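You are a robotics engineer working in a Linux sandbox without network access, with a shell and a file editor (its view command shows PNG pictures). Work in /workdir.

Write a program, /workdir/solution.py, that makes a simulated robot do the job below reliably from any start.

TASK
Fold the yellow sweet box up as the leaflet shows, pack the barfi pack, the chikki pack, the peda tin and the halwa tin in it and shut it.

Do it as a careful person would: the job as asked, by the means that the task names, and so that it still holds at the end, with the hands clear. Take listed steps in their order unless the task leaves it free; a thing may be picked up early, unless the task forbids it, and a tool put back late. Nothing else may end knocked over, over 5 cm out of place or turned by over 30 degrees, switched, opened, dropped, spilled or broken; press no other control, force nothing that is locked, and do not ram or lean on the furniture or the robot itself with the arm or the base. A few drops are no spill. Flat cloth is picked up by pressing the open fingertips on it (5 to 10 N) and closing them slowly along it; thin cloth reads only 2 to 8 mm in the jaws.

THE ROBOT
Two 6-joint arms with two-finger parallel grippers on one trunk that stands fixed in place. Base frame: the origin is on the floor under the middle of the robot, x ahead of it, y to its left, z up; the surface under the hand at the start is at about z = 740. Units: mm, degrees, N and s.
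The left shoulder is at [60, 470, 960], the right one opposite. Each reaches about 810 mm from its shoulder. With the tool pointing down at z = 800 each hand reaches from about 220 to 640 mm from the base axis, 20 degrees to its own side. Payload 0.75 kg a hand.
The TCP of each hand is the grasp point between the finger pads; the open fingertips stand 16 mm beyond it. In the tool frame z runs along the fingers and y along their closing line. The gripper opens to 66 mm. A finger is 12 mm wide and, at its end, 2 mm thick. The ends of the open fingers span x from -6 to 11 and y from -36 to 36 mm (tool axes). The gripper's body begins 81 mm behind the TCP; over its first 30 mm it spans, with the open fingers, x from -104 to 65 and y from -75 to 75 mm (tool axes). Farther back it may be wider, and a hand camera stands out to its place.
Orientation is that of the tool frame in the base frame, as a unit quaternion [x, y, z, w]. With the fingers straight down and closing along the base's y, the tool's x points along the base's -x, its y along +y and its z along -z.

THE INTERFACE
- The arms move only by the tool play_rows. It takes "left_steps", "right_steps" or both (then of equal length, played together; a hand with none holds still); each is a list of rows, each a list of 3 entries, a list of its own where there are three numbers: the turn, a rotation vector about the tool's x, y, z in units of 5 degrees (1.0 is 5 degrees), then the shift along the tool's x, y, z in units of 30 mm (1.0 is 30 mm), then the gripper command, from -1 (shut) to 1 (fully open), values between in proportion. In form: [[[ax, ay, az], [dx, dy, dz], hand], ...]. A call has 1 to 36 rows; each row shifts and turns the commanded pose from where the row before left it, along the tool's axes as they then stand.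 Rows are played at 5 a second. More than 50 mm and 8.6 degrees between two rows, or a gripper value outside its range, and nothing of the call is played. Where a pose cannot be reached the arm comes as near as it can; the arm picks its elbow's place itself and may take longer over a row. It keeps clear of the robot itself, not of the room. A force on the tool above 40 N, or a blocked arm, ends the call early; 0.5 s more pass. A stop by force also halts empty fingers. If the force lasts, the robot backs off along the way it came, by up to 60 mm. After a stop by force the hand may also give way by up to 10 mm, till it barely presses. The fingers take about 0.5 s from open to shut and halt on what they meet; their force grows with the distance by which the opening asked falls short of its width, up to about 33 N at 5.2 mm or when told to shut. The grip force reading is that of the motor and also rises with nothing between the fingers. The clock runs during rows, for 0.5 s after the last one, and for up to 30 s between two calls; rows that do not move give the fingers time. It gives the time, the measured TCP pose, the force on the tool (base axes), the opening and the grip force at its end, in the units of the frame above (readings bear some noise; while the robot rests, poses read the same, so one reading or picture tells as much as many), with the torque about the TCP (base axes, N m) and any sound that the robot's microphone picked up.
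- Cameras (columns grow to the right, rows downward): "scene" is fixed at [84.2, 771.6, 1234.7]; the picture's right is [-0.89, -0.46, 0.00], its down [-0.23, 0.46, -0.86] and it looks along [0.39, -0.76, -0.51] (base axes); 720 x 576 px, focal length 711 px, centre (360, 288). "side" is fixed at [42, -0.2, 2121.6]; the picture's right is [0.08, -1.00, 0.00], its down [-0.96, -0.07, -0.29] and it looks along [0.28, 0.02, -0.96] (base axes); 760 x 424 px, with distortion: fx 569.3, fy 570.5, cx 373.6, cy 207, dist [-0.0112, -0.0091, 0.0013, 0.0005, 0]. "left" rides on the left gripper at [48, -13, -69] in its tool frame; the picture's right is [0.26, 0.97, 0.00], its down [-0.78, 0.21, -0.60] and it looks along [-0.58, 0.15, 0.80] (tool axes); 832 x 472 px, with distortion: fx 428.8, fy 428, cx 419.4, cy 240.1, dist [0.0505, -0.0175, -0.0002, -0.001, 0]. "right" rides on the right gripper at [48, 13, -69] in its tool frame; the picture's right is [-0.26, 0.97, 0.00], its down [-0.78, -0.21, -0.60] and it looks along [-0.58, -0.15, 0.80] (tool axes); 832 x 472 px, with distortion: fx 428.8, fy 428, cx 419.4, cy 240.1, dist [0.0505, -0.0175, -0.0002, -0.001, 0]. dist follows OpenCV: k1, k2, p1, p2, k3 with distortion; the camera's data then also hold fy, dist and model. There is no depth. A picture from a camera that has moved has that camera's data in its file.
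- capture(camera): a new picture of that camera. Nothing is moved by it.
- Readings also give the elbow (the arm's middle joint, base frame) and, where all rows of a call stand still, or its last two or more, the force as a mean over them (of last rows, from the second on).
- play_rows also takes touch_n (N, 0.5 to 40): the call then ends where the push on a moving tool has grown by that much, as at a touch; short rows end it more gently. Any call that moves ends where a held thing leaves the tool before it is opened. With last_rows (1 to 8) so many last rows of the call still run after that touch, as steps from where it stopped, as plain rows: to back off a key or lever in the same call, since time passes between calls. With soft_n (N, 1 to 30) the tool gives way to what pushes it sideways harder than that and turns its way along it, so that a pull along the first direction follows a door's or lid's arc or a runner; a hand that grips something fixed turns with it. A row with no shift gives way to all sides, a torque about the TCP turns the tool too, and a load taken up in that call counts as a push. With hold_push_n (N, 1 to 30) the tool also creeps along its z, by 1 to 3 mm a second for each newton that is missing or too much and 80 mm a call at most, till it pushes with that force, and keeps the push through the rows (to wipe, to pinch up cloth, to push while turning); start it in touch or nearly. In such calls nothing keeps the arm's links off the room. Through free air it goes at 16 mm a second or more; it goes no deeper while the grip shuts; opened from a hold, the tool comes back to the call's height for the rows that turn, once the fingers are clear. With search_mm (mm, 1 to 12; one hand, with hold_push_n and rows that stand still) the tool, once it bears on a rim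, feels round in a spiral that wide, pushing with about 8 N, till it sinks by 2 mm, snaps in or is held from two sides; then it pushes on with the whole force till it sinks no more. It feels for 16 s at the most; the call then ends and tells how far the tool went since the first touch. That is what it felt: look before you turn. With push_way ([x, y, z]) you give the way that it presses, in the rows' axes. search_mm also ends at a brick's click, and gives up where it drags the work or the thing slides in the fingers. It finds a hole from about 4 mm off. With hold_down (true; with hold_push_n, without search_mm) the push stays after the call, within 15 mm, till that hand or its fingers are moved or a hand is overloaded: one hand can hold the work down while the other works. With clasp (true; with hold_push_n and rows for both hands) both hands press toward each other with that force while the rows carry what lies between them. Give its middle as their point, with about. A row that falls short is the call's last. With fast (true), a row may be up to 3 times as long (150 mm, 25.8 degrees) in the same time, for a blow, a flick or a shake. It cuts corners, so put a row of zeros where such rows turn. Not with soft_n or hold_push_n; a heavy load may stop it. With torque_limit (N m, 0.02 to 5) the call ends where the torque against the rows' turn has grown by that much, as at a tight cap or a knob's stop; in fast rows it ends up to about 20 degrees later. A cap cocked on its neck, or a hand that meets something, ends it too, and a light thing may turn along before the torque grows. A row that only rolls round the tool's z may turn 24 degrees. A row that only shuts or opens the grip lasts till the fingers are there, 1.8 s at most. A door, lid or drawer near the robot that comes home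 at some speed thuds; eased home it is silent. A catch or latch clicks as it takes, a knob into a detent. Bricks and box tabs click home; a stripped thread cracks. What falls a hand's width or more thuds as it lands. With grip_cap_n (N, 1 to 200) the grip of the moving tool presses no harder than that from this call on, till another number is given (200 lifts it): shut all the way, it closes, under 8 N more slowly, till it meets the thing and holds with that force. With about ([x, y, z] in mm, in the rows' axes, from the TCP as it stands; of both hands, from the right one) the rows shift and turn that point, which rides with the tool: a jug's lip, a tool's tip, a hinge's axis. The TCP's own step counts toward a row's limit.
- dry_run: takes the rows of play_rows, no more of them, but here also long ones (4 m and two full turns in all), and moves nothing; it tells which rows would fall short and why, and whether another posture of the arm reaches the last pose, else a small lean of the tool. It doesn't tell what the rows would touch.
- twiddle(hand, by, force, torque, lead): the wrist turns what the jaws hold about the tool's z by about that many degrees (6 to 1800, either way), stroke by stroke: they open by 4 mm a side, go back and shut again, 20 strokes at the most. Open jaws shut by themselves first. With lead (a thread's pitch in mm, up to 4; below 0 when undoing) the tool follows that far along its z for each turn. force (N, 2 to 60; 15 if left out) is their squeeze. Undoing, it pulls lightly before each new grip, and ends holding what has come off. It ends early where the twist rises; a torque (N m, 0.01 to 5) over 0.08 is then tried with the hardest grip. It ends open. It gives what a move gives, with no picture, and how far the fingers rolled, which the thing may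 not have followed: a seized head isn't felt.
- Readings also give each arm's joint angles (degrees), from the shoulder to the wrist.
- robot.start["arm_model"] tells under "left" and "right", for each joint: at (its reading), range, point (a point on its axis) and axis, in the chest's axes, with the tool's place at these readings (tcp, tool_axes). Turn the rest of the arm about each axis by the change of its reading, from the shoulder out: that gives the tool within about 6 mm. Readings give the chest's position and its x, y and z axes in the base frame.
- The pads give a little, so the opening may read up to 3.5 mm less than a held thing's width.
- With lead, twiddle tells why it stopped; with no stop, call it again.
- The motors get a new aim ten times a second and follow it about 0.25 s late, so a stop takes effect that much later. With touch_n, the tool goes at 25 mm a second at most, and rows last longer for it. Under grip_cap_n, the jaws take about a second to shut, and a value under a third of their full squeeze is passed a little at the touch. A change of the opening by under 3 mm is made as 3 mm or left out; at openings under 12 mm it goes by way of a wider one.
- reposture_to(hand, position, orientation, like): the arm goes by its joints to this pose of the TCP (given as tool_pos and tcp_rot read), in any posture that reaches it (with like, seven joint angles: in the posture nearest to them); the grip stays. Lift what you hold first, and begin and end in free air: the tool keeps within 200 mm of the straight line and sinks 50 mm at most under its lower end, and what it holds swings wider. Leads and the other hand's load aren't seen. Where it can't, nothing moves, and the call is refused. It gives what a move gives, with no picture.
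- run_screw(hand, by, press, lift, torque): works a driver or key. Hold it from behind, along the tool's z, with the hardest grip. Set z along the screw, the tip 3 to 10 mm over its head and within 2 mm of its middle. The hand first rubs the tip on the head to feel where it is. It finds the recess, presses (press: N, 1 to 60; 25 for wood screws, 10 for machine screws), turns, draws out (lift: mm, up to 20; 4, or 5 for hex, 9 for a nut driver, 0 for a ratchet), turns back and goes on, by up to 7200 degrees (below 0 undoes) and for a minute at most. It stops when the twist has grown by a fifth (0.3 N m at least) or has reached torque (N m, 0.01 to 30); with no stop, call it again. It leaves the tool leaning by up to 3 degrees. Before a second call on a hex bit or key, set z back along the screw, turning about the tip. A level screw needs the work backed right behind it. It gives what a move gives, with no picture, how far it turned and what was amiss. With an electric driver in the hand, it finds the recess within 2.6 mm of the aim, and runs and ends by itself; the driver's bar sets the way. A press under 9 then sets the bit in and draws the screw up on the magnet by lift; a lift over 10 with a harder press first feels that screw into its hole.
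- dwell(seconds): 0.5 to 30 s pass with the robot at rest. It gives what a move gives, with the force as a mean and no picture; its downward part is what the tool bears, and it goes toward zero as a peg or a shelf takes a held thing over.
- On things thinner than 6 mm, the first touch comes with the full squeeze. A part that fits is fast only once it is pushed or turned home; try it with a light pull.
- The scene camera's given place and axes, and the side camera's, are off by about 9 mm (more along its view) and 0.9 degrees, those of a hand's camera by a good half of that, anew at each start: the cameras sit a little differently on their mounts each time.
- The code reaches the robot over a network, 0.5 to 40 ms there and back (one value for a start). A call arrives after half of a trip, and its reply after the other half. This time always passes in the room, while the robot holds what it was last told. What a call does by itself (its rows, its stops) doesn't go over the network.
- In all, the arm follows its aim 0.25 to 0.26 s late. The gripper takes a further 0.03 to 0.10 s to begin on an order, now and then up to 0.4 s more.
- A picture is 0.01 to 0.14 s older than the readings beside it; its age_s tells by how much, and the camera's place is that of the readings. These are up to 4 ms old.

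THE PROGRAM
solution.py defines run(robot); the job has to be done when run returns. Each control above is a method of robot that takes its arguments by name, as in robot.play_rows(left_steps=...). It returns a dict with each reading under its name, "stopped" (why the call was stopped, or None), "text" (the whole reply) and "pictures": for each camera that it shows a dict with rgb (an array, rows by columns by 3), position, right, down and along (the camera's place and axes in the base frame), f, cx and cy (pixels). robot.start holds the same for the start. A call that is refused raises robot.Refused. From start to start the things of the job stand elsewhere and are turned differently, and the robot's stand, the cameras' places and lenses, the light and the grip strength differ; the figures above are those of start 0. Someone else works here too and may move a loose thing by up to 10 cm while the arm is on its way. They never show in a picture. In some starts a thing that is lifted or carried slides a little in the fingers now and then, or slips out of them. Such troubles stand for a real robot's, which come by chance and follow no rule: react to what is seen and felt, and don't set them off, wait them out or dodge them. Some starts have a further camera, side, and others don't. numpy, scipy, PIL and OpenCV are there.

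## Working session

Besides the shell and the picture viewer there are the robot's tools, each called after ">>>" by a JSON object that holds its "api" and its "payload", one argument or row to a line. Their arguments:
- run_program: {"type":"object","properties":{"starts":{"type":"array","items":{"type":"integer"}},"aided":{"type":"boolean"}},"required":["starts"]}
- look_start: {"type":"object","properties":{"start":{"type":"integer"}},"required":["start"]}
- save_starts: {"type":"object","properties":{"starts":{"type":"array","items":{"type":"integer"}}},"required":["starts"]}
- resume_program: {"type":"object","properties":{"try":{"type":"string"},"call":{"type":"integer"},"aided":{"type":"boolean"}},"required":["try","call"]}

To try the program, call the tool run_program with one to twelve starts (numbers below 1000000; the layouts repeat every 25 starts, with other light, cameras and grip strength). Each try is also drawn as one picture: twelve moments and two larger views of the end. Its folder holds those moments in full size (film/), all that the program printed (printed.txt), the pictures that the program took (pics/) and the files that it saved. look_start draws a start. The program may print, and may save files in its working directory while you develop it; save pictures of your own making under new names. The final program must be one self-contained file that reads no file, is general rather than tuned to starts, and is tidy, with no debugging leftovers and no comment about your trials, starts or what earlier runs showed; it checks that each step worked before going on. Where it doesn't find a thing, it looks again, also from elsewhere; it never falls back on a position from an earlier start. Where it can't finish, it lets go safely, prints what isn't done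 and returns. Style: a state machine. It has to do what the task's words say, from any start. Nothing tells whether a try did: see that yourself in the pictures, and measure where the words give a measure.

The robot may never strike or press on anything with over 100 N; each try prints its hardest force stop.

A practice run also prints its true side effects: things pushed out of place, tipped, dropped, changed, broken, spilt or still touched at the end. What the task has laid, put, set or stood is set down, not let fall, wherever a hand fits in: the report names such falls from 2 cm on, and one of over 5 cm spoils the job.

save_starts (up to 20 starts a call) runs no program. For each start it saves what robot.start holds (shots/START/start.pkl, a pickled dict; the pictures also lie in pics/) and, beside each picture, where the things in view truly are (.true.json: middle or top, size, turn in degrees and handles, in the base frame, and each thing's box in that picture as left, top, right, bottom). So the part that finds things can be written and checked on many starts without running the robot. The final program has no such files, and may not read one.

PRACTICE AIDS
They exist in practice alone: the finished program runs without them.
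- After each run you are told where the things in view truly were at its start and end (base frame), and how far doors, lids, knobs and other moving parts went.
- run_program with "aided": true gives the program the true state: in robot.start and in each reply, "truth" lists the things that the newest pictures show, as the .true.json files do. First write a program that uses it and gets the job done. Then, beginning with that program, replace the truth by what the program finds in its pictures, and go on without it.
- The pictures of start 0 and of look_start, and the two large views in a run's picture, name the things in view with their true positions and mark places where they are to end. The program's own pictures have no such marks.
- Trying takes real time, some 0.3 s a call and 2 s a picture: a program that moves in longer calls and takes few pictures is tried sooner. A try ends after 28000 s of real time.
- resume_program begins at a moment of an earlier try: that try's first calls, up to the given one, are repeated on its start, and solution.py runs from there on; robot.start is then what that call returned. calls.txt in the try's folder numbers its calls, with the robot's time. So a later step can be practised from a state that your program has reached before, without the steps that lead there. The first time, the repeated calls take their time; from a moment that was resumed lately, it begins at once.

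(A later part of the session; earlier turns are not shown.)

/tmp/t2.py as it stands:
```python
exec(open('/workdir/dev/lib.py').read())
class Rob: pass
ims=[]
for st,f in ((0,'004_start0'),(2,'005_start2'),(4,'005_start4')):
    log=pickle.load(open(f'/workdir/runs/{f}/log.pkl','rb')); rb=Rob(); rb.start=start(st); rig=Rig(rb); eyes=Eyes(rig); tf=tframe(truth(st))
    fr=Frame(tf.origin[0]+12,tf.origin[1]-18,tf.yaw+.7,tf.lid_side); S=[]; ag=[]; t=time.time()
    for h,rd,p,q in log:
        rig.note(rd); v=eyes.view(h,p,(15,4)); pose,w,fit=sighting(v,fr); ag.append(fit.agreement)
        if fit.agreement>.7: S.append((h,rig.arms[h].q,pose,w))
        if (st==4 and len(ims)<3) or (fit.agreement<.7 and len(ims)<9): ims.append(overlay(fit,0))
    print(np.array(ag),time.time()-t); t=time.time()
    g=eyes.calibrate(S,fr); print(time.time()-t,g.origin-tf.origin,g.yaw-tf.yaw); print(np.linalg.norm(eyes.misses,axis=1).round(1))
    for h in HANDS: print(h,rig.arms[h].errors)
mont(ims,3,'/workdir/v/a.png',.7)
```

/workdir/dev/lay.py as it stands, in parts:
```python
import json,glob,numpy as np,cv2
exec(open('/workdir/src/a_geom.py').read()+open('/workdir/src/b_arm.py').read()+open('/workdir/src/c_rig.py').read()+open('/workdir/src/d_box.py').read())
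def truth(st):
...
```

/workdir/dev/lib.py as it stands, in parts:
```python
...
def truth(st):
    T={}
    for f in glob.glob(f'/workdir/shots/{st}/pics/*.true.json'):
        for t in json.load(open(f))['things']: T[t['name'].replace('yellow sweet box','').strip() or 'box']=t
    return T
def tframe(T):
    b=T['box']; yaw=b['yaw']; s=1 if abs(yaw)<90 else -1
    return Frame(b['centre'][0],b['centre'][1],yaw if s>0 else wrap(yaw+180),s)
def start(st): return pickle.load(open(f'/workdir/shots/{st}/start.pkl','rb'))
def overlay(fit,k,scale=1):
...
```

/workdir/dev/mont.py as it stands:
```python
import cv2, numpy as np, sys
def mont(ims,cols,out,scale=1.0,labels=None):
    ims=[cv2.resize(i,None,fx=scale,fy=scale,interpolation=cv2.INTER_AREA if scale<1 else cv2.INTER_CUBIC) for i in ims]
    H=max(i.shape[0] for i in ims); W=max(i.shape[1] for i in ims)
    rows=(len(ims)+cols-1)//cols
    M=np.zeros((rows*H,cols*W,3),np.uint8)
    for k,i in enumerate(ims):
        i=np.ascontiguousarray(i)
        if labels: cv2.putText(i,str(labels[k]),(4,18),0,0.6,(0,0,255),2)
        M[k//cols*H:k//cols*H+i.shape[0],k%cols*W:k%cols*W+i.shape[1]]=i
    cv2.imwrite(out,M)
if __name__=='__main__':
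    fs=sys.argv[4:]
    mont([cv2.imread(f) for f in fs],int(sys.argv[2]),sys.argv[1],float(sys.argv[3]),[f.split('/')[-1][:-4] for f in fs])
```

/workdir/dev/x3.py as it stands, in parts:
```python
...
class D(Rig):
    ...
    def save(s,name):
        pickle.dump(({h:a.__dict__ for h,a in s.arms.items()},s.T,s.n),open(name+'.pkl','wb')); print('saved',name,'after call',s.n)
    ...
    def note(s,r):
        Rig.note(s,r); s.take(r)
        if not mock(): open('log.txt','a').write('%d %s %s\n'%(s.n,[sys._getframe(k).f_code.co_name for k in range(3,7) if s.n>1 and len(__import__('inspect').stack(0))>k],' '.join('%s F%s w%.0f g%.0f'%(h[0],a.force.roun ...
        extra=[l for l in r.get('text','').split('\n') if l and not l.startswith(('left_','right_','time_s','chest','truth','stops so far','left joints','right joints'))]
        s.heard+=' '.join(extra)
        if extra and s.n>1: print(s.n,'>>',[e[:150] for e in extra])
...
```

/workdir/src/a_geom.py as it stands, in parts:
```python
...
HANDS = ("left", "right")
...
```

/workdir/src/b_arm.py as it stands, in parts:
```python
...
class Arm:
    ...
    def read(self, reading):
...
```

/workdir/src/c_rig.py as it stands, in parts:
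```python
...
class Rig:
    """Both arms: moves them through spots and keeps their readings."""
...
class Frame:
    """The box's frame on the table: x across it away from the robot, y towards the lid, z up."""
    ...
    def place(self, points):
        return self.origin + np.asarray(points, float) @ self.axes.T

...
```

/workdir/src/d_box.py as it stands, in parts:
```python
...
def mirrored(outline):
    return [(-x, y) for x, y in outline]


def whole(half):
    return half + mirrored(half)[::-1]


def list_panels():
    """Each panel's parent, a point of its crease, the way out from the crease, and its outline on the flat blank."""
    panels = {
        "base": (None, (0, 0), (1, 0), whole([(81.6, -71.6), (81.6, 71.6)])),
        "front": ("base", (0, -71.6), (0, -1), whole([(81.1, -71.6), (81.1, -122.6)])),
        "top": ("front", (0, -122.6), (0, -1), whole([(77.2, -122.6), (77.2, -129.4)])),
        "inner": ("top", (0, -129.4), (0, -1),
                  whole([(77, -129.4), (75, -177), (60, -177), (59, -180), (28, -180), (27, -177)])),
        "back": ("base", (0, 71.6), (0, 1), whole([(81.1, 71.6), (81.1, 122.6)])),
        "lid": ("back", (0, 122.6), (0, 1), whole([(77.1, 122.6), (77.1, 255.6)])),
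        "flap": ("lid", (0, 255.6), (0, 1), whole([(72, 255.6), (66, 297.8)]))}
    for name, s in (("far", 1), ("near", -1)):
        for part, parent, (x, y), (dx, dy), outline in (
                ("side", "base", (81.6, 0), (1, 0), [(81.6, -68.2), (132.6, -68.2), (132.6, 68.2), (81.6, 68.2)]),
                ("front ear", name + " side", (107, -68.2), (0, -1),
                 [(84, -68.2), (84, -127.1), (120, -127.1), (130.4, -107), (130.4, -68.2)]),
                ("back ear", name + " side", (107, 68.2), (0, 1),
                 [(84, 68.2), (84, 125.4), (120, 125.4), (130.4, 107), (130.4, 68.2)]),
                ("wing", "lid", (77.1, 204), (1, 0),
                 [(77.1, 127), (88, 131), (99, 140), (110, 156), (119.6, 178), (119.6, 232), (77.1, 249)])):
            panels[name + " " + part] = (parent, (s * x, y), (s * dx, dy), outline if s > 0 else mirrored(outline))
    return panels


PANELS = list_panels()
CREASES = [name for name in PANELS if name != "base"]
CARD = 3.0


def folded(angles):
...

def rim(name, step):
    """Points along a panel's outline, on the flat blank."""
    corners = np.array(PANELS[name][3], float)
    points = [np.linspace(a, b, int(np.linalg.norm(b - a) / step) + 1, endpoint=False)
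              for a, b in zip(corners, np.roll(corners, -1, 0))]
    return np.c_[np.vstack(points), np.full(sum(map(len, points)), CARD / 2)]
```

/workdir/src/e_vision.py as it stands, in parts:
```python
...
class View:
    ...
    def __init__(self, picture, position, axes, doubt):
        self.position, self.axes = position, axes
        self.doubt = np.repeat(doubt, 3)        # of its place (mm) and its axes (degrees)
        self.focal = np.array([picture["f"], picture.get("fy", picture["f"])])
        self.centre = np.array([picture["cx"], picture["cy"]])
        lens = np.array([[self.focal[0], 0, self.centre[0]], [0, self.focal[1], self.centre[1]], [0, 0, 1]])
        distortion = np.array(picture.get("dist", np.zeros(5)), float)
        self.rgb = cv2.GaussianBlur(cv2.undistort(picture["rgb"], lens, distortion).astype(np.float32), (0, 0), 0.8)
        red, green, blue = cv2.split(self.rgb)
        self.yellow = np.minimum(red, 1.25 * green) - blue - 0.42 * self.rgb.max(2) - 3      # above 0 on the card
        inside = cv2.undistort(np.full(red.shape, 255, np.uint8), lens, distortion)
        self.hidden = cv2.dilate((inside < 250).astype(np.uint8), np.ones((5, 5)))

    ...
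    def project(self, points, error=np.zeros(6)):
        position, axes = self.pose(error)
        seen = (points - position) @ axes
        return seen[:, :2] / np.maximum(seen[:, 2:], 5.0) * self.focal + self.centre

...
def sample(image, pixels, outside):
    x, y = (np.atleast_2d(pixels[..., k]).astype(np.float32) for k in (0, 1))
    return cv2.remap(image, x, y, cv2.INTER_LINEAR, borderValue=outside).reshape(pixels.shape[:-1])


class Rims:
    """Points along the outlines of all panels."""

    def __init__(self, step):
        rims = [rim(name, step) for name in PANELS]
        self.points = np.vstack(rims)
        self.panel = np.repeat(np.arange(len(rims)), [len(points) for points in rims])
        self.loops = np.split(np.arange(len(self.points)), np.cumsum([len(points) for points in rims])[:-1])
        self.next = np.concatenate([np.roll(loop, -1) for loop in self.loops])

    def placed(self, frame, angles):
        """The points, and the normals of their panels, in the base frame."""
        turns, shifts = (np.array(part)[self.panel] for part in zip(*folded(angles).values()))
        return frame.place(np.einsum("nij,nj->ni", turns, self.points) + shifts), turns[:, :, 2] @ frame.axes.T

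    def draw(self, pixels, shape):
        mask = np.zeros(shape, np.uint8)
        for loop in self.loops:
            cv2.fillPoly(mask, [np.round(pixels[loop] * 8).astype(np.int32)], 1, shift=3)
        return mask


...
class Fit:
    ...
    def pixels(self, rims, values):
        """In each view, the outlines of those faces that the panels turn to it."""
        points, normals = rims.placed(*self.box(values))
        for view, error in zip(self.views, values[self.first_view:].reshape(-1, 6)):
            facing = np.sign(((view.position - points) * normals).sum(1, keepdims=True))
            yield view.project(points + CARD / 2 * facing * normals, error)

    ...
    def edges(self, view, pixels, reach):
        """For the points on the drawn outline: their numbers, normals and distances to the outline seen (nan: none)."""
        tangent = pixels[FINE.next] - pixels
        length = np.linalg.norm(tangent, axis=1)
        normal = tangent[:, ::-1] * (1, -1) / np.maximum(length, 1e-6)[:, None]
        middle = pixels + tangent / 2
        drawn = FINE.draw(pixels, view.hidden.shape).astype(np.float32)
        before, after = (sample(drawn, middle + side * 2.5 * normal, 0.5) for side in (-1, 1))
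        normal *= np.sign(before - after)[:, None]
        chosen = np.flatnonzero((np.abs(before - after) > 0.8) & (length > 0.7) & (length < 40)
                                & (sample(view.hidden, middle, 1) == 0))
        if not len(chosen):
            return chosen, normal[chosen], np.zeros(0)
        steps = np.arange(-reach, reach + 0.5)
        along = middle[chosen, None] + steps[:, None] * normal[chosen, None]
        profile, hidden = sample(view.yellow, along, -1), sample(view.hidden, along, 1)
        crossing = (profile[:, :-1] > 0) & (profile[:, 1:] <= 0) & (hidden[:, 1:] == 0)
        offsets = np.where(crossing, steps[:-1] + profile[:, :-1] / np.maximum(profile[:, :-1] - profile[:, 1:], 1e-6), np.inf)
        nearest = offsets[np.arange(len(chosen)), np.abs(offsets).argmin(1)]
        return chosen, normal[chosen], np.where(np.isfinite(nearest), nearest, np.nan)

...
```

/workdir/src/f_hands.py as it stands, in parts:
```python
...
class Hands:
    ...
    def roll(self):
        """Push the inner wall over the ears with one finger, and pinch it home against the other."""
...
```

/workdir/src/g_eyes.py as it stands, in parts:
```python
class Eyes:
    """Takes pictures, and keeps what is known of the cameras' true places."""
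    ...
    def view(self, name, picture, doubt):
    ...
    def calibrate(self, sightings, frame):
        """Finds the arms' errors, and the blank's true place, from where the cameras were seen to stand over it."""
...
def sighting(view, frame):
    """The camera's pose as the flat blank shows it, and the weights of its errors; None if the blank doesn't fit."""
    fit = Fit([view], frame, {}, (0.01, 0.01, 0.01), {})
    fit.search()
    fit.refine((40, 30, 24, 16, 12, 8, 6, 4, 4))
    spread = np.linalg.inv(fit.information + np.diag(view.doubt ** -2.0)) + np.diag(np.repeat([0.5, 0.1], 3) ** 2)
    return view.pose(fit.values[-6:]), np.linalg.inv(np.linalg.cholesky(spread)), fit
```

View /workdir/v/a.png

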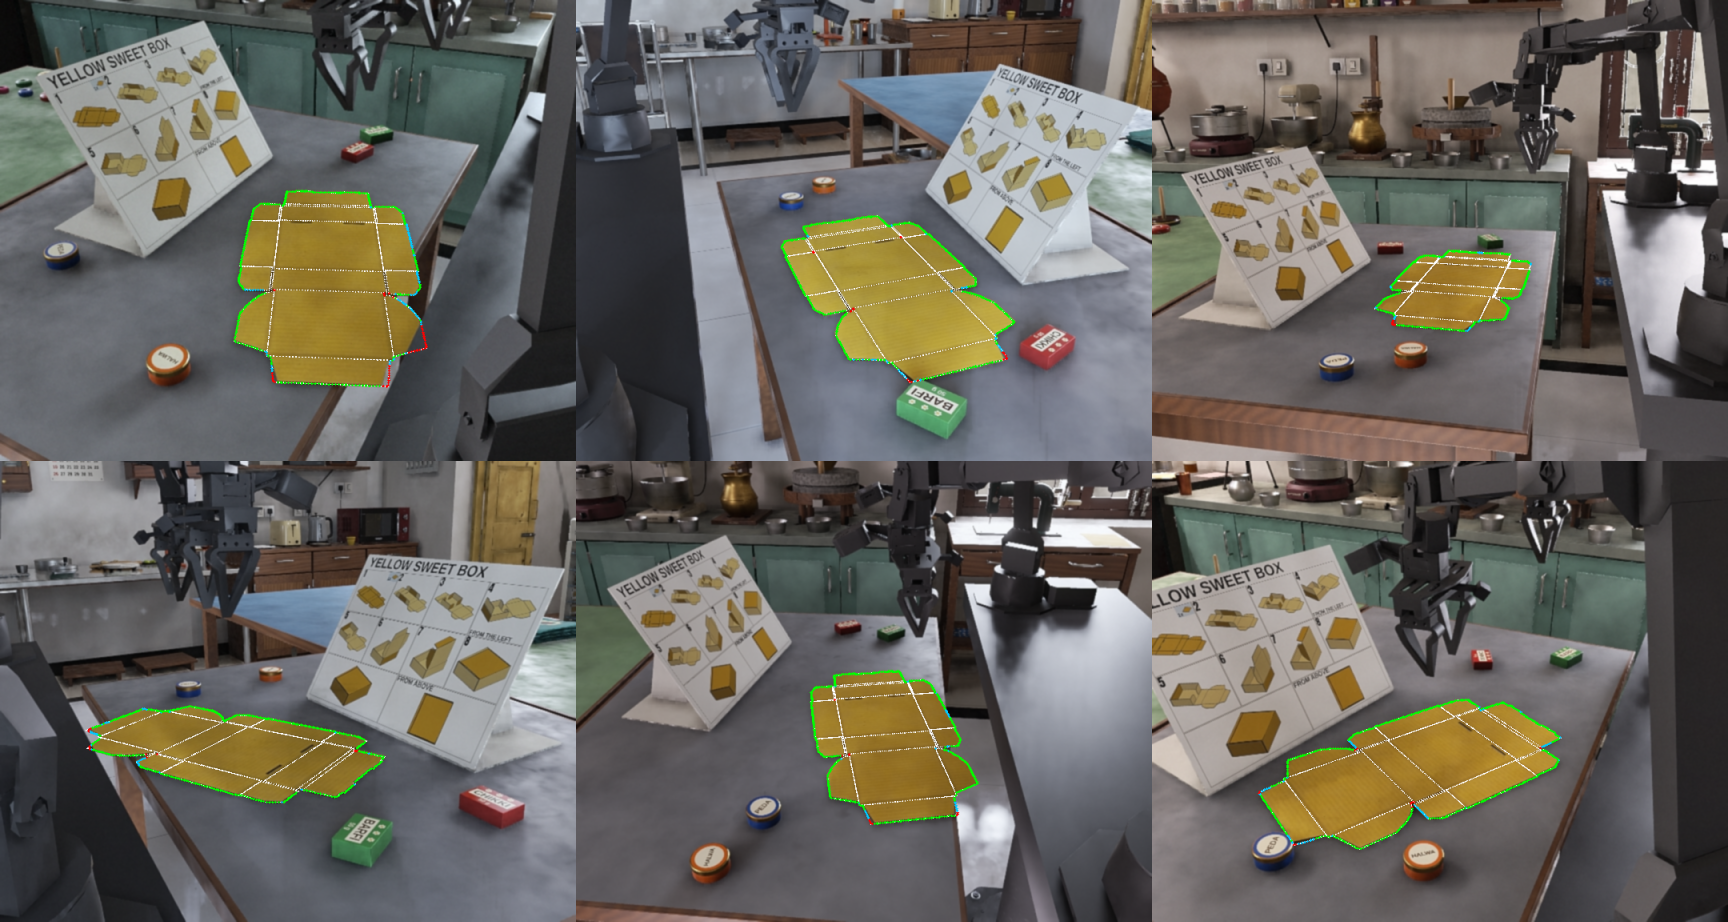

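```bash
cd /workdir; sed -i 's/for h,rd,p,q in log:/for h,rd,p,*_ in log:/' /tmp/t2.py; sed -i 's/(66, 297.8)/(60, 297.8)/' src/d_box.py; python3 /tmp/t2.py
```

```text
[0.74 0.73 0.71 0.78 0.53 0.93 0.81 0.84 0.81 0.77 0.73 0.98 0.95 0.94 0.95 0.95 0.55] 2.433519124984741
0.9592633247375488 [-3.72  2.75  0.  ] 0.3122984977090688
[2.1 1.5 2.  1.  1.  1.8 1.4 1.9 1.8 3.3 1.2 1.6 1.5 1.6 1.6]
left [-1.16 -1.88  1.29  4.41 -0.95 -0.96 -6.34  2.82  4.32  0.1   0.09  0.02  0.07  0.07 -0.1   0.  ]
right [ 2.13  1.26  0.48 -3.84 -1.    5.46  1.75  0.43  5.52  0.06  0.2   0.15 -0.09 -0.15 -0.05 -0.04]
[0.74 0.9  0.99 0.37 0.72 1.   0.76 0.97 0.84 0.93 0.83 0.74 0.61 0.62 0.99 0.87 0.28 0.8  0.96 0.77 0.9  0.95 1.   0.96 0.64 0.81 0.64 0.53 0.9  0.84 0.4  0.74 0.7  0.85 0.66 0.94 0.73 0.99 0.74
 0.74 0.77 0.25 0.71 0.66] 6.116739749908447
1.8738486766815186 [-0.5   4.27  0.  ] 0.7171607010015344
[1.7 1.6 1.1 2.5 2.6 2.4 1.8 2.7 2.8 2.1 1.1 1.2 2.6 3.4 2.1 2.1 2.3 2.4 1.2 2.6 1.2 3.  2.1 5.7 1.7 2.8 2.3 2.3 1.3 2.4 2.8 3.1 2.7]
left [ 0.42  0.55 -0.32 -2.21  1.58 -1.93 -5.14  0.01 -0.3  -0.08  0.42  0.06 -0.01 -0.07 -0.1  -0.28]
right [ 1.7   0.53 -0.55 -3.39 -1.51 -3.48  0.95  2.59 -0.95 -0.18  0.   -0.12  0.02  0.04 -0.18  0.09]
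[0.7  0.81 0.77 0.95 0.98 0.59 0.75 0.68 0.81 0.64 0.82 0.62 0.94 0.9  0.7  0.91 0.78 1.   0.72 0.4  0.73 0.69 0.76 0.55 0.78 0.88 0.43 0.22 0.71 0.63 0.66 0.56 0.88 0.64 0.75 0.72 0.75 0.33 0.64
 0.57 0.65 0.86 0.68 0.82] 5.711374998092651
1.509598731994629 [-1.78 -2.92  0.  ] -0.03719075108602965
[2.4 2.  3.2 1.5 2.8 2.9 1.9 2.1 1.9 3.3 2.2 3.2 2.4 4.  2.4 1.9 1.1 2.3 3.5 2.3 1.9 2.9 3.9 3.6]
left [-0.7  -0.34  0.38  3.35 -0.89 -0.85 10.    6.3  -4.02 -0.52 -0.47 -0.05  0.03 -0.02 -0.05 -0.07]
right [ 0.1  -0.8  -0.37 -1.67  0.88 -2.94  4.08  3.48 -5.93 -0.23 -0.64 -0.1   0.08  0.23  0.12  0.1 ]
```

View /workdir/v/a.png

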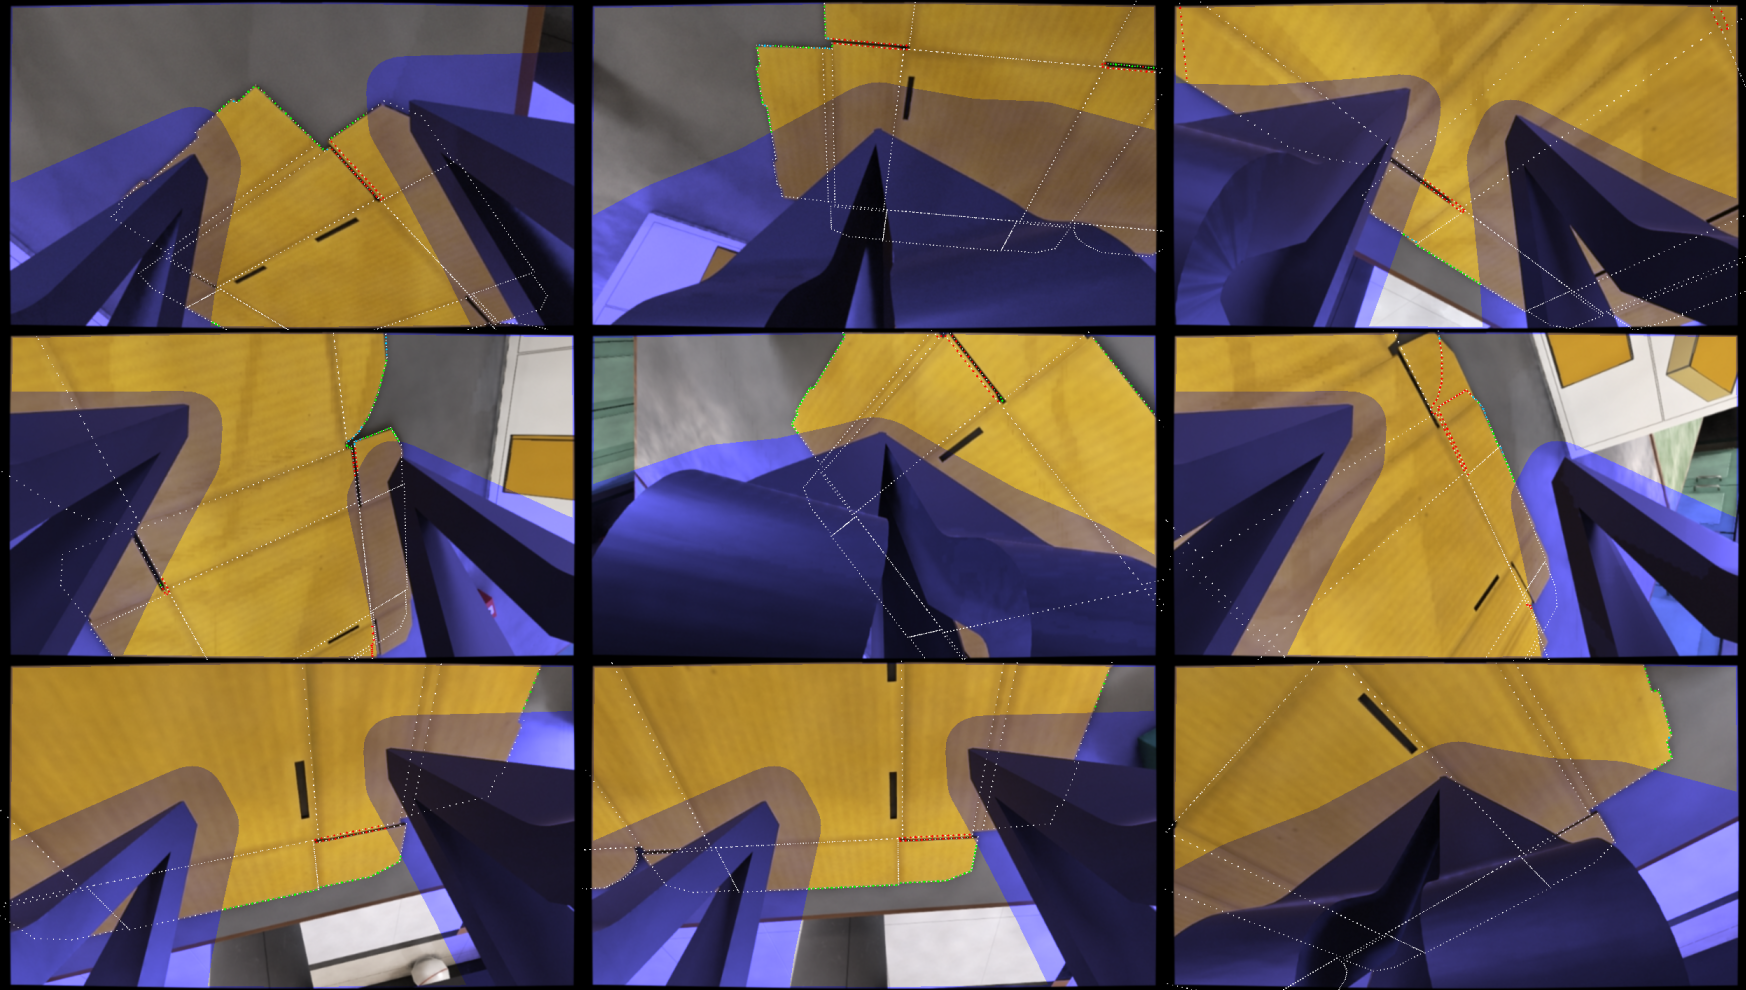

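```bash
cd /workdir; cat > /tmp/t3.py <<'E'
exec(open('/workdir/dev/lib.py').read())
class Rob: pass
S=3; xs=np.arange(-140,140,1/S); ys=np.arange(-190,305,1/S); G=np.stack(np.meshgrid(xs,ys,indexing='ij'),-1); G=np.concatenate([G,np.full(G.shape[:2]+(1,),3.)],-1)
acc=np.zeros(G.shape); W=np.zeros(G.shape[:2])
for st,f in ((0,'004_start0'),(2,'005_start2'),(4,'005_start4')):
    log=pickle.load(open(f'/workdir/runs/{f}/log.pkl','rb')); rb=Rob(); rb.start=start(st); rig=Rig(rb); eyes=Eyes(rig); fr=tframe(truth(st)); eyes.finger_margin=30
    for h,rd,p,*_ in log:
        rig.note(rd); v=eyes.view(h,p,(15,4)); pose,w,fit=sighting(v,fr)
        if fit.agreement<.7 or fit.spread[-6:-3].max()>2: continue
        P=fr.place(G.reshape(-1,3)); uv=v.project(P,fit.values[-6:]).reshape(G.shape[:2]+(2,)); d=(P-v.position); n=np.linalg.norm(d,axis=1)
        w=((sample(v.hidden,uv,1)==0).ravel()*(-d[:,2]/n)**4/n**2*(d@v.axes[:,2]>20)).reshape(W.shape)
        acc+=cv2.remap(v.rgb,uv[...,0].astype('f4'),uv[...,1].astype('f4'),1)*w[...,None]; W+=w
im=(acc/np.maximum(W,1e-12)[...,None]).astype('u1')[...,::-1].copy()
for n,P in PANELS.items():
    for p in rim(n,2): im[int(round((p[0]+140)*S)),int(round((p[1]+190)*S))]=(255,0,0)
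cv2.imwrite('/workdir/v/a.png',im); np.save('/tmp/mos.npy',acc/np.maximum(W,1e-12)[...,None])
E
python3 /tmp/t3.py
```

```text
(no output)
```

View /workdir/v/a.png

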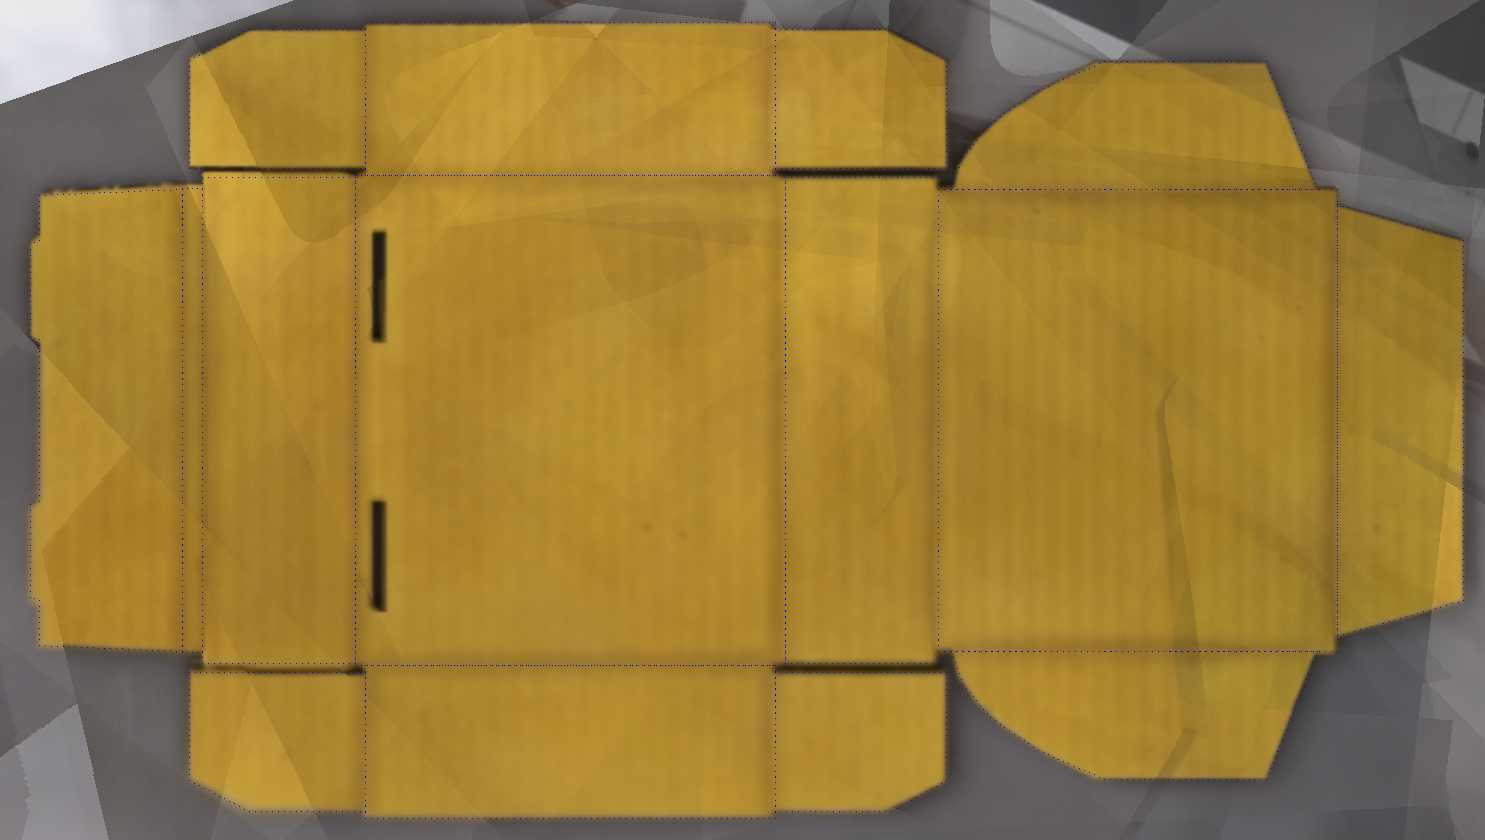

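```bash
cd /workdir; python3 - <<'E'
p='/workdir/src/d_box.py'; s=open(p).read()
s=s.replace("whole([(81.1, -71.6), (81.1, -122.6)])","whole([(83.1, -71.6), (83.1, -122.6)])")
s=s.replace("whole([(77.2, -122.6), (77.2, -129.4)])","whole([(78.2, -122.6), (78.2, -129.4)])")
s=s.replace("whole([(77, -129.4), (75, -177), (60, -177), (59, -180), (28, -180), (27, -177)])","whole([(78, -129.4), (75, -176.7), (61, -176.7), (59.5, -179.8), (28.5, -179.8), (27, -176.7)])")
s=s.replace("whole([(81.1, 71.6), (81.1, 122.6)])","whole([(80.6, 71.6), (80.6, 122.6)])")
s=s.replace("[(84, -68.2), (84, -127.1), (120, -127.1), (130.4, -107), (130.4, -68.2)]","[(84.3, -68.2), (84.3, -126.8), (120, -126.8), (130, -107), (130, -68.2)]")
s=s.replace("[(84, 68.2), (84, 125.4), (120, 125.4), (130.4, 107), (130.4, 68.2)]","[(84.3, 68.2), (84.3, 125.3), (120, 125.3), (130, 106), (130, 68.2)]")
s=s.replace("[(77.1, 127), (88, 131), (99, 140), (110, 156), (119.6, 178), (119.6, 232), (77.1, 249)]","[(77.1, 127.8), (88, 131.5), (99, 141), (110, 157), (119.4, 176), (119.4, 232), (77.1, 248.3)]")
s=s.replace("CARD = 3.0\n","CARD = 3.0\nSLOT = [(26.7, -65.8), (63.2, -65.8), (63.2, -61.3), (26.7, -61.3)]\n")
s=s.replace('''def rim(name, step):
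    """Points along a panel's outline, on the flat blank."""
    corners = np.array(PANELS[name][3], float)
''','''def rim(outline, step):
    """Points along an outline on the flat blank."""
    corners = np.array(outline, float)
''')
open(p,'w').write(s)
p='/workdir/src/e_vision.py'; s=open(p).read()
a=s.index('class Rims:'); b=s.index('    def placed(')
s=s[:a]+'''class Rims:
    """Points along the outlines of the base, of its two slots and of the other panels."""

    def __init__(self, step):
        outlines = [panel[3] for panel in PANELS.values()]
        rims = [rim(outline, step) for outline in outlines[:1] + [SLOT, mirrored(SLOT)] + outlines[1:]]
        counts = [len(points) for points in rims]
        self.points = np.vstack(rims)
        self.panel = np.repeat([0, 0] + list(range(len(PANELS))), counts)
        self.loops = np.split(np.arange(len(self.points)), np.cumsum(counts)[:-1])
        self.next = np.concatenate([np.roll(loop, -1) for loop in self.loops])

'''+s[b:]
s=s.replace('''        for loop in self.loops:
            cv2.fillPoly(mask, [np.round(pixels[loop] * 8).astype(np.int32)], 1, shift=3)''','''        for k, loop in enumerate(self.loops):
            cv2.fillPoly(mask, [np.round(pixels[loop] * 8).astype(np.int32)], int(k not in (1, 2)), shift=3)''')
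open(p,'w').write(s)
E
cat > /tmp/t2.py <<'E'
exec(open('/workdir/dev/lib.py').read())
class Rob: pass
out={}
for st,f in ((0,'004_start0'),(2,'005_start2'),(4,'005_start4')):
    log=pickle.load(open(f'/workdir/runs/{f}/log.pkl','rb')); rb=Rob(); rb.start=start(st); rig=Rig(rb); eyes=Eyes(rig); tf=tframe(truth(st))
    fr=Frame(tf.origin[0]+12,tf.origin[1]-18,tf.yaw+.7,tf.lid_side); S=[]; ag=[]; t=time.time()
    for h,rd,p,*_ in log:
        rig.note(rd); v=eyes.view(h,p,(15,4)); pose,w,fit=sighting(v,fr); ag.append(fit.agreement)
        if fit.agreement>.7: S.append((h,rig.arms[h].q,pose,w))
    print(np.array(ag),time.time()-t); t=time.time(); out[st]=(S,fr.origin,fr.yaw,fr.lid_side)
    g=eyes.calibrate(S,fr); print(time.time()-t,g.origin-tf.origin,g.yaw-tf.yaw); print(np.linalg.norm(eyes.misses,axis=1).round(1))
    for h in HANDS: print(h,rig.arms[h].errors)
pickle.dump(out,open('/tmp/sight.pkl','wb'))
E
python3 /tmp/t2.py
```

```text
[0.86 0.89 0.73 0.85 0.48 0.84 0.72 0.82 0.75 0.63 0.61 0.71 1.   1.   1.   1.   0.66] 2.2951836585998535
0.6728570461273193 [-5.92 -0.27  0.  ] 0.2110989964124208
[2.9 1.4 2.4 1.4 1.2 1.9 1.  2.7 0.7 1.  0.8 0.9 1. ]
left [-0.99 -1.85  1.19  4.53 -0.92 -1.06 -5.18  1.24  5.12  0.07 -0.03  0.03  0.05  0.1  -0.07 -0.  ]
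right [ 2.2   0.82  0.89 -3.77 -0.97  5.57  2.37  0.12  4.23  0.03  0.22  0.16 -0.07 -0.15 -0.05 -0.04]
[0.61 0.86 0.99 0.33 0.72 1.   0.67 0.82 0.74 0.84 0.61 0.64 0.49 0.73 0.6  0.77 0.23 0.86 0.78 0.84 0.79 0.95 0.87 1.   0.83 0.78 0.77 0.17 0.79 0.92 0.25 0.94 0.78 0.78 0.85 0.93 0.87 0.73 0.83
 0.99 0.71 0.25 0.78 0.84] 6.174079895019531
1.7975032329559326 [-2.32  3.39  0.  ] 0.8537141223054059
[2.4 1.8 2.7 2.9 1.4 3.1 2.9 3.5 3.2 3.2 2.1 2.2 2.1 2.2 1.6 2.  2.3 2.2 1.4 3.1 2.  3.3 2.1 1.5 1.9 2.8 1.9 2.7 1.8 3.  3.1 2.2 2. ]
left [ 0.53  0.1   0.24 -2.1   1.66 -1.83 -4.97  0.53 -0.55  0.08  0.37  0.06  0.04 -0.2  -0.08 -0.12]
right [ 1.76 -0.    0.   -3.36 -1.61 -3.61  0.46  1.85 -0.88 -0.39  0.17 -0.11  0.04  0.01  0.    0.06]
[0.71 0.76 0.92 0.94 0.76 0.71 0.74 0.67 0.64 0.56 0.82 0.84 0.71 0.83 0.58 0.88 0.76 0.97 0.64 0.38 0.7  0.6  0.73 0.64 0.66 0.77 0.57 0.56 0.71 0.64 0.54 0.96 0.87 0.89 0.7  0.65 0.69 0.45 0.64
 0.65 0.55 0.81 0.61 0.77] 6.205404996871948
1.7028913497924805 [-0.84 -5.23  0.  ] -0.3117525512848438
[2.4 4.1 0.8 3.8 3.5 3.6 2.2 1.4 1.7 2.6 1.8 3.5 3.1 2.  1.9 0.8 2.8 1.6 5.  2.3 2.8 4.1]
left [-0.52  0.37 -1.12  3.07 -0.99 -0.86  9.34  6.3  -3.53 -0.51 -0.39 -0.05 -0.05  0.34 -0.04 -0.26]
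right [-0.07 -0.16 -0.63 -1.6   0.91 -2.72  2.57  4.79 -5.05  0.03 -0.44 -0.11 -0.02  0.36  0.16  0.01]
```

```bash
cd /workdir; cat > /tmp/t4.py <<'E'
exec(open('/workdir/dev/lib.py').read())
class Rob: pass
log=pickle.load(open(f'/workdir/runs/005_start4/log.pkl','rb')); rb=Rob(); rb.start=start(4); rig=Rig(rb); eyes=Eyes(rig); fr=tframe(truth(4)); eyes.finger_margin=30
ims=[]
for k in (0,7,9,14,23,29):
    h,rd,p,*_=log[k]; rig.note(rd); v=eyes.view(h,p,(15,4)); pose,w,fit=sighting(v,fr); ims.append(overlay(fit,0,1))
mont(ims,2,'/workdir/v/a.png')
E
python3 /tmp/t4.py
```

```text
(no output)
```

View /workdir/v/a.png

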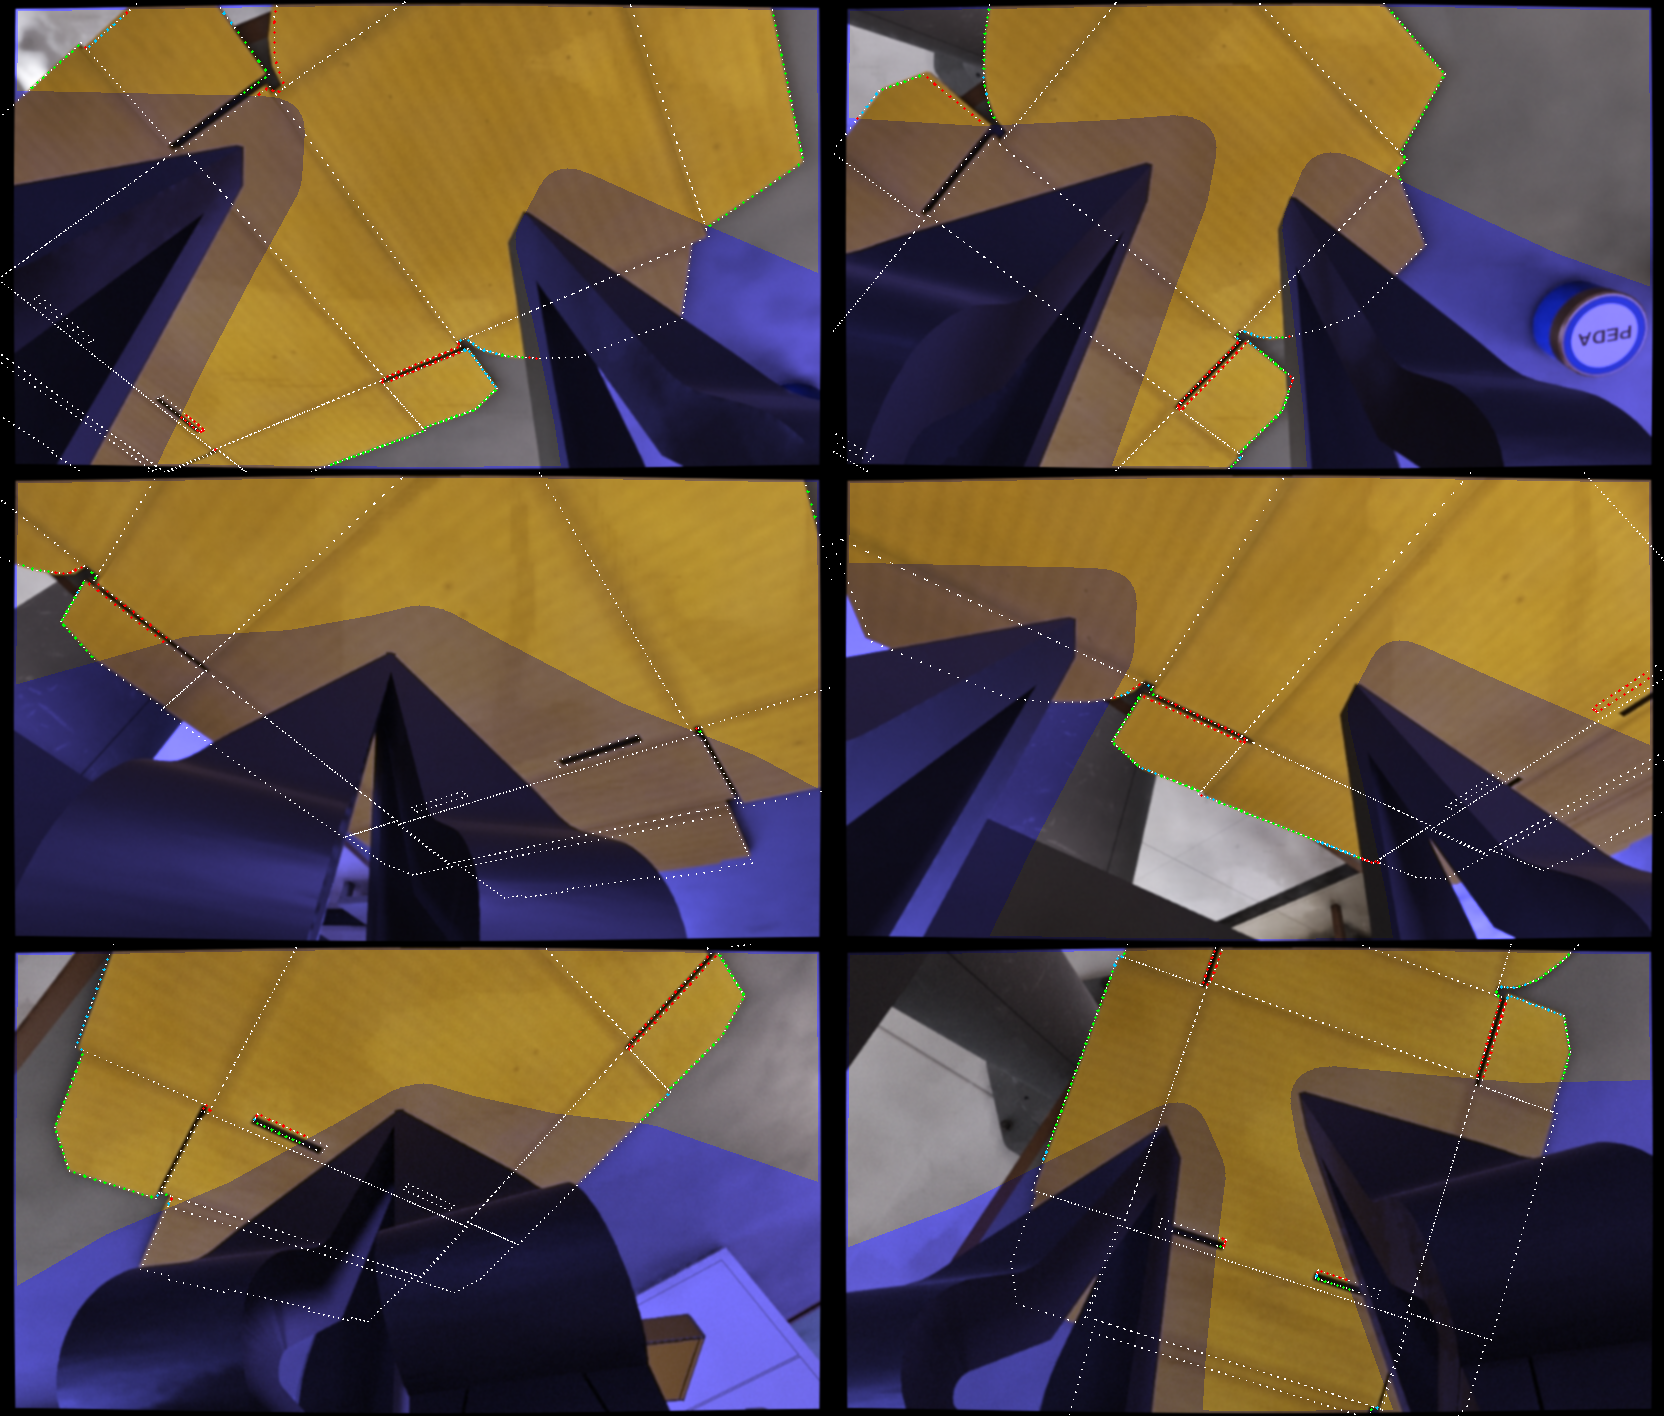

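```bash
cd /workdir; python3 - <<'E'
p='/workdir/src/e_vision.py'; s=open(p).read()
s=s.replace('''        self.yellow = np.minimum(red, 1.25 * green) - blue - 0.42 * self.rgb.max(2) - 3      # above 0 on the card
''','''        self.chroma = np.minimum(red, 1.25 * green) - blue
        self.yellow = (self.chroma > 0.42 * self.rgb.max(2) + 3).astype(np.uint8)
''')
a=s.index('        steps = np.arange(-reach, reach + 0.5)'); b=s.index('        nearest = offsets')
s=s[:a]+'''        steps = np.arange(-reach - 2, reach + 2.5)
        along = middle[chosen, None] + steps[:, None] * normal[chosen, None]
        chroma, yellow, hidden = sample(view.chroma, along, 0), sample(view.yellow, along, 0), sample(view.hidden, along, 1)
        drop = chroma[:, :-2] - chroma[:, 2:]
        early, peak, late = drop[:, :-2], drop[:, 1:-1], drop[:, 2:]
        found = ((peak >= early) & (peak > late) & (chroma[:, 4:] < 0.55 * chroma[:, :-4] - 3)
                 & (yellow[:, :-4] > 0) & (hidden[:, 4:] == 0))
        offsets = np.where(found, steps[2:-2] + (late - early) / np.maximum(4 * peak - 2 * early - 2 * late, 1e-6), np.inf)
'''+s[b:]
open(p,'w').write(s)
E
python3 /tmp/t2.py; python3 /tmp/t4.py
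```

```text
[1.   0.99 0.98 0.99 0.99 0.99 0.99 0.99 0.92 0.86 0.9  0.99 1.   1.   1.   1.   1.  ] 2.4681456089019775
0.8756399154663086 [-0.93 -0.75  0.  ] 0.2650859853332186
[1.4 1.2 1.7 1.6 1.2 0.7 1.4 1.5 2.2 2.6 2.2 2.2 1.3 1.1 1.2 1.2 1.4]
left [-1.25 -1.14  0.44  4.46 -0.87 -0.96 -8.21  2.1   3.54  0.13  0.31  0.03  0.03  0.13  0.01 -0.05]
right [ 1.76  0.95 -0.18 -3.95 -0.91  5.22  2.13 -0.63  4.17 -0.08  0.19  0.15 -0.05  0.03 -0.07 -0.04]
[0.98 0.98 1.   0.54 1.   0.98 0.99 0.97 0.98 1.   0.95 0.91 0.99 0.96 0.81 1.   0.68 0.93 0.99 0.96 0.99 0.95 0.99 1.   0.99 0.97 1.   0.13 0.99 0.97 0.34 0.98 0.98 0.78 0.97 1.   1.   1.   0.99
 0.99 0.99 0.25 0.99 1.  ] 6.360898017883301
2.2290360927581787 [-1.31  2.9   0.  ] 0.6070298031732222
[1.6 1.7 1.6 2.5 1.7 2.  1.1 2.4 2.4 1.9 2.4 2.4 2.7 1.5 1.9 2.1 1.8 1.7 2.5 1.7 1.5 1.5 1.3 2.1 2.3 3.9 2.3 3.2 2.6 1.6 2.3 2.6 1.7 2.7 2.2 1.8 3.6 2.  1.8]
left [ 0.55  0.61 -0.45 -2.27  1.6  -1.94 -5.1   0.46 -0.41 -0.02  0.35  0.06 -0.01 -0.05 -0.15 -0.24]
right [ 1.74  0.2   0.07 -3.47 -1.53 -3.38  1.31  2.26 -0.6  -0.35 -0.01 -0.11  0.03 -0.04 -0.01  0.04]
[0.96 0.95 0.99 0.91 0.99 0.97 0.99 0.95 0.94 0.98 0.82 0.95 0.94 0.96 0.99 0.96 1.   0.99 0.97 0.42 0.98 1.   0.96 0.9  0.99 0.97 0.96 0.96 0.96 0.95 0.99 1.   1.   0.98 0.99 0.72 0.99 0.98 0.97
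 0.78 0.98 1.   0.97 0.94] 6.133721113204956
2.6515233516693115 [-0.99 -4.11  0.  ] -0.1910799981133664
[2.  2.7 2.2 2.6 2.3 3.2 2.  2.3 2.8 1.6 0.9 1.9 0.6 1.6 2.5 3.2 1.8 2.  1.3 3.8 1.7 2.9 2.6 2.4 2.3 1.5 1.4 2.7 2.3 2.3 2.  3.7 2.1 3.3 2.4 3.5 1.2 3.3 1.8 3.2 2.2 2.5 3.3]
left [-0.73  0.23 -0.45  3.32 -0.92 -0.92 10.1   6.04 -3.24 -0.68 -0.6  -0.05 -0.02  0.15 -0.25 -0.23]
right [ 0.02 -0.15 -0.09 -1.62  0.95 -2.75  4.1   4.8  -6.93 -0.03 -0.65 -0.11  0.04  0.1  -0.04  0.07]
```

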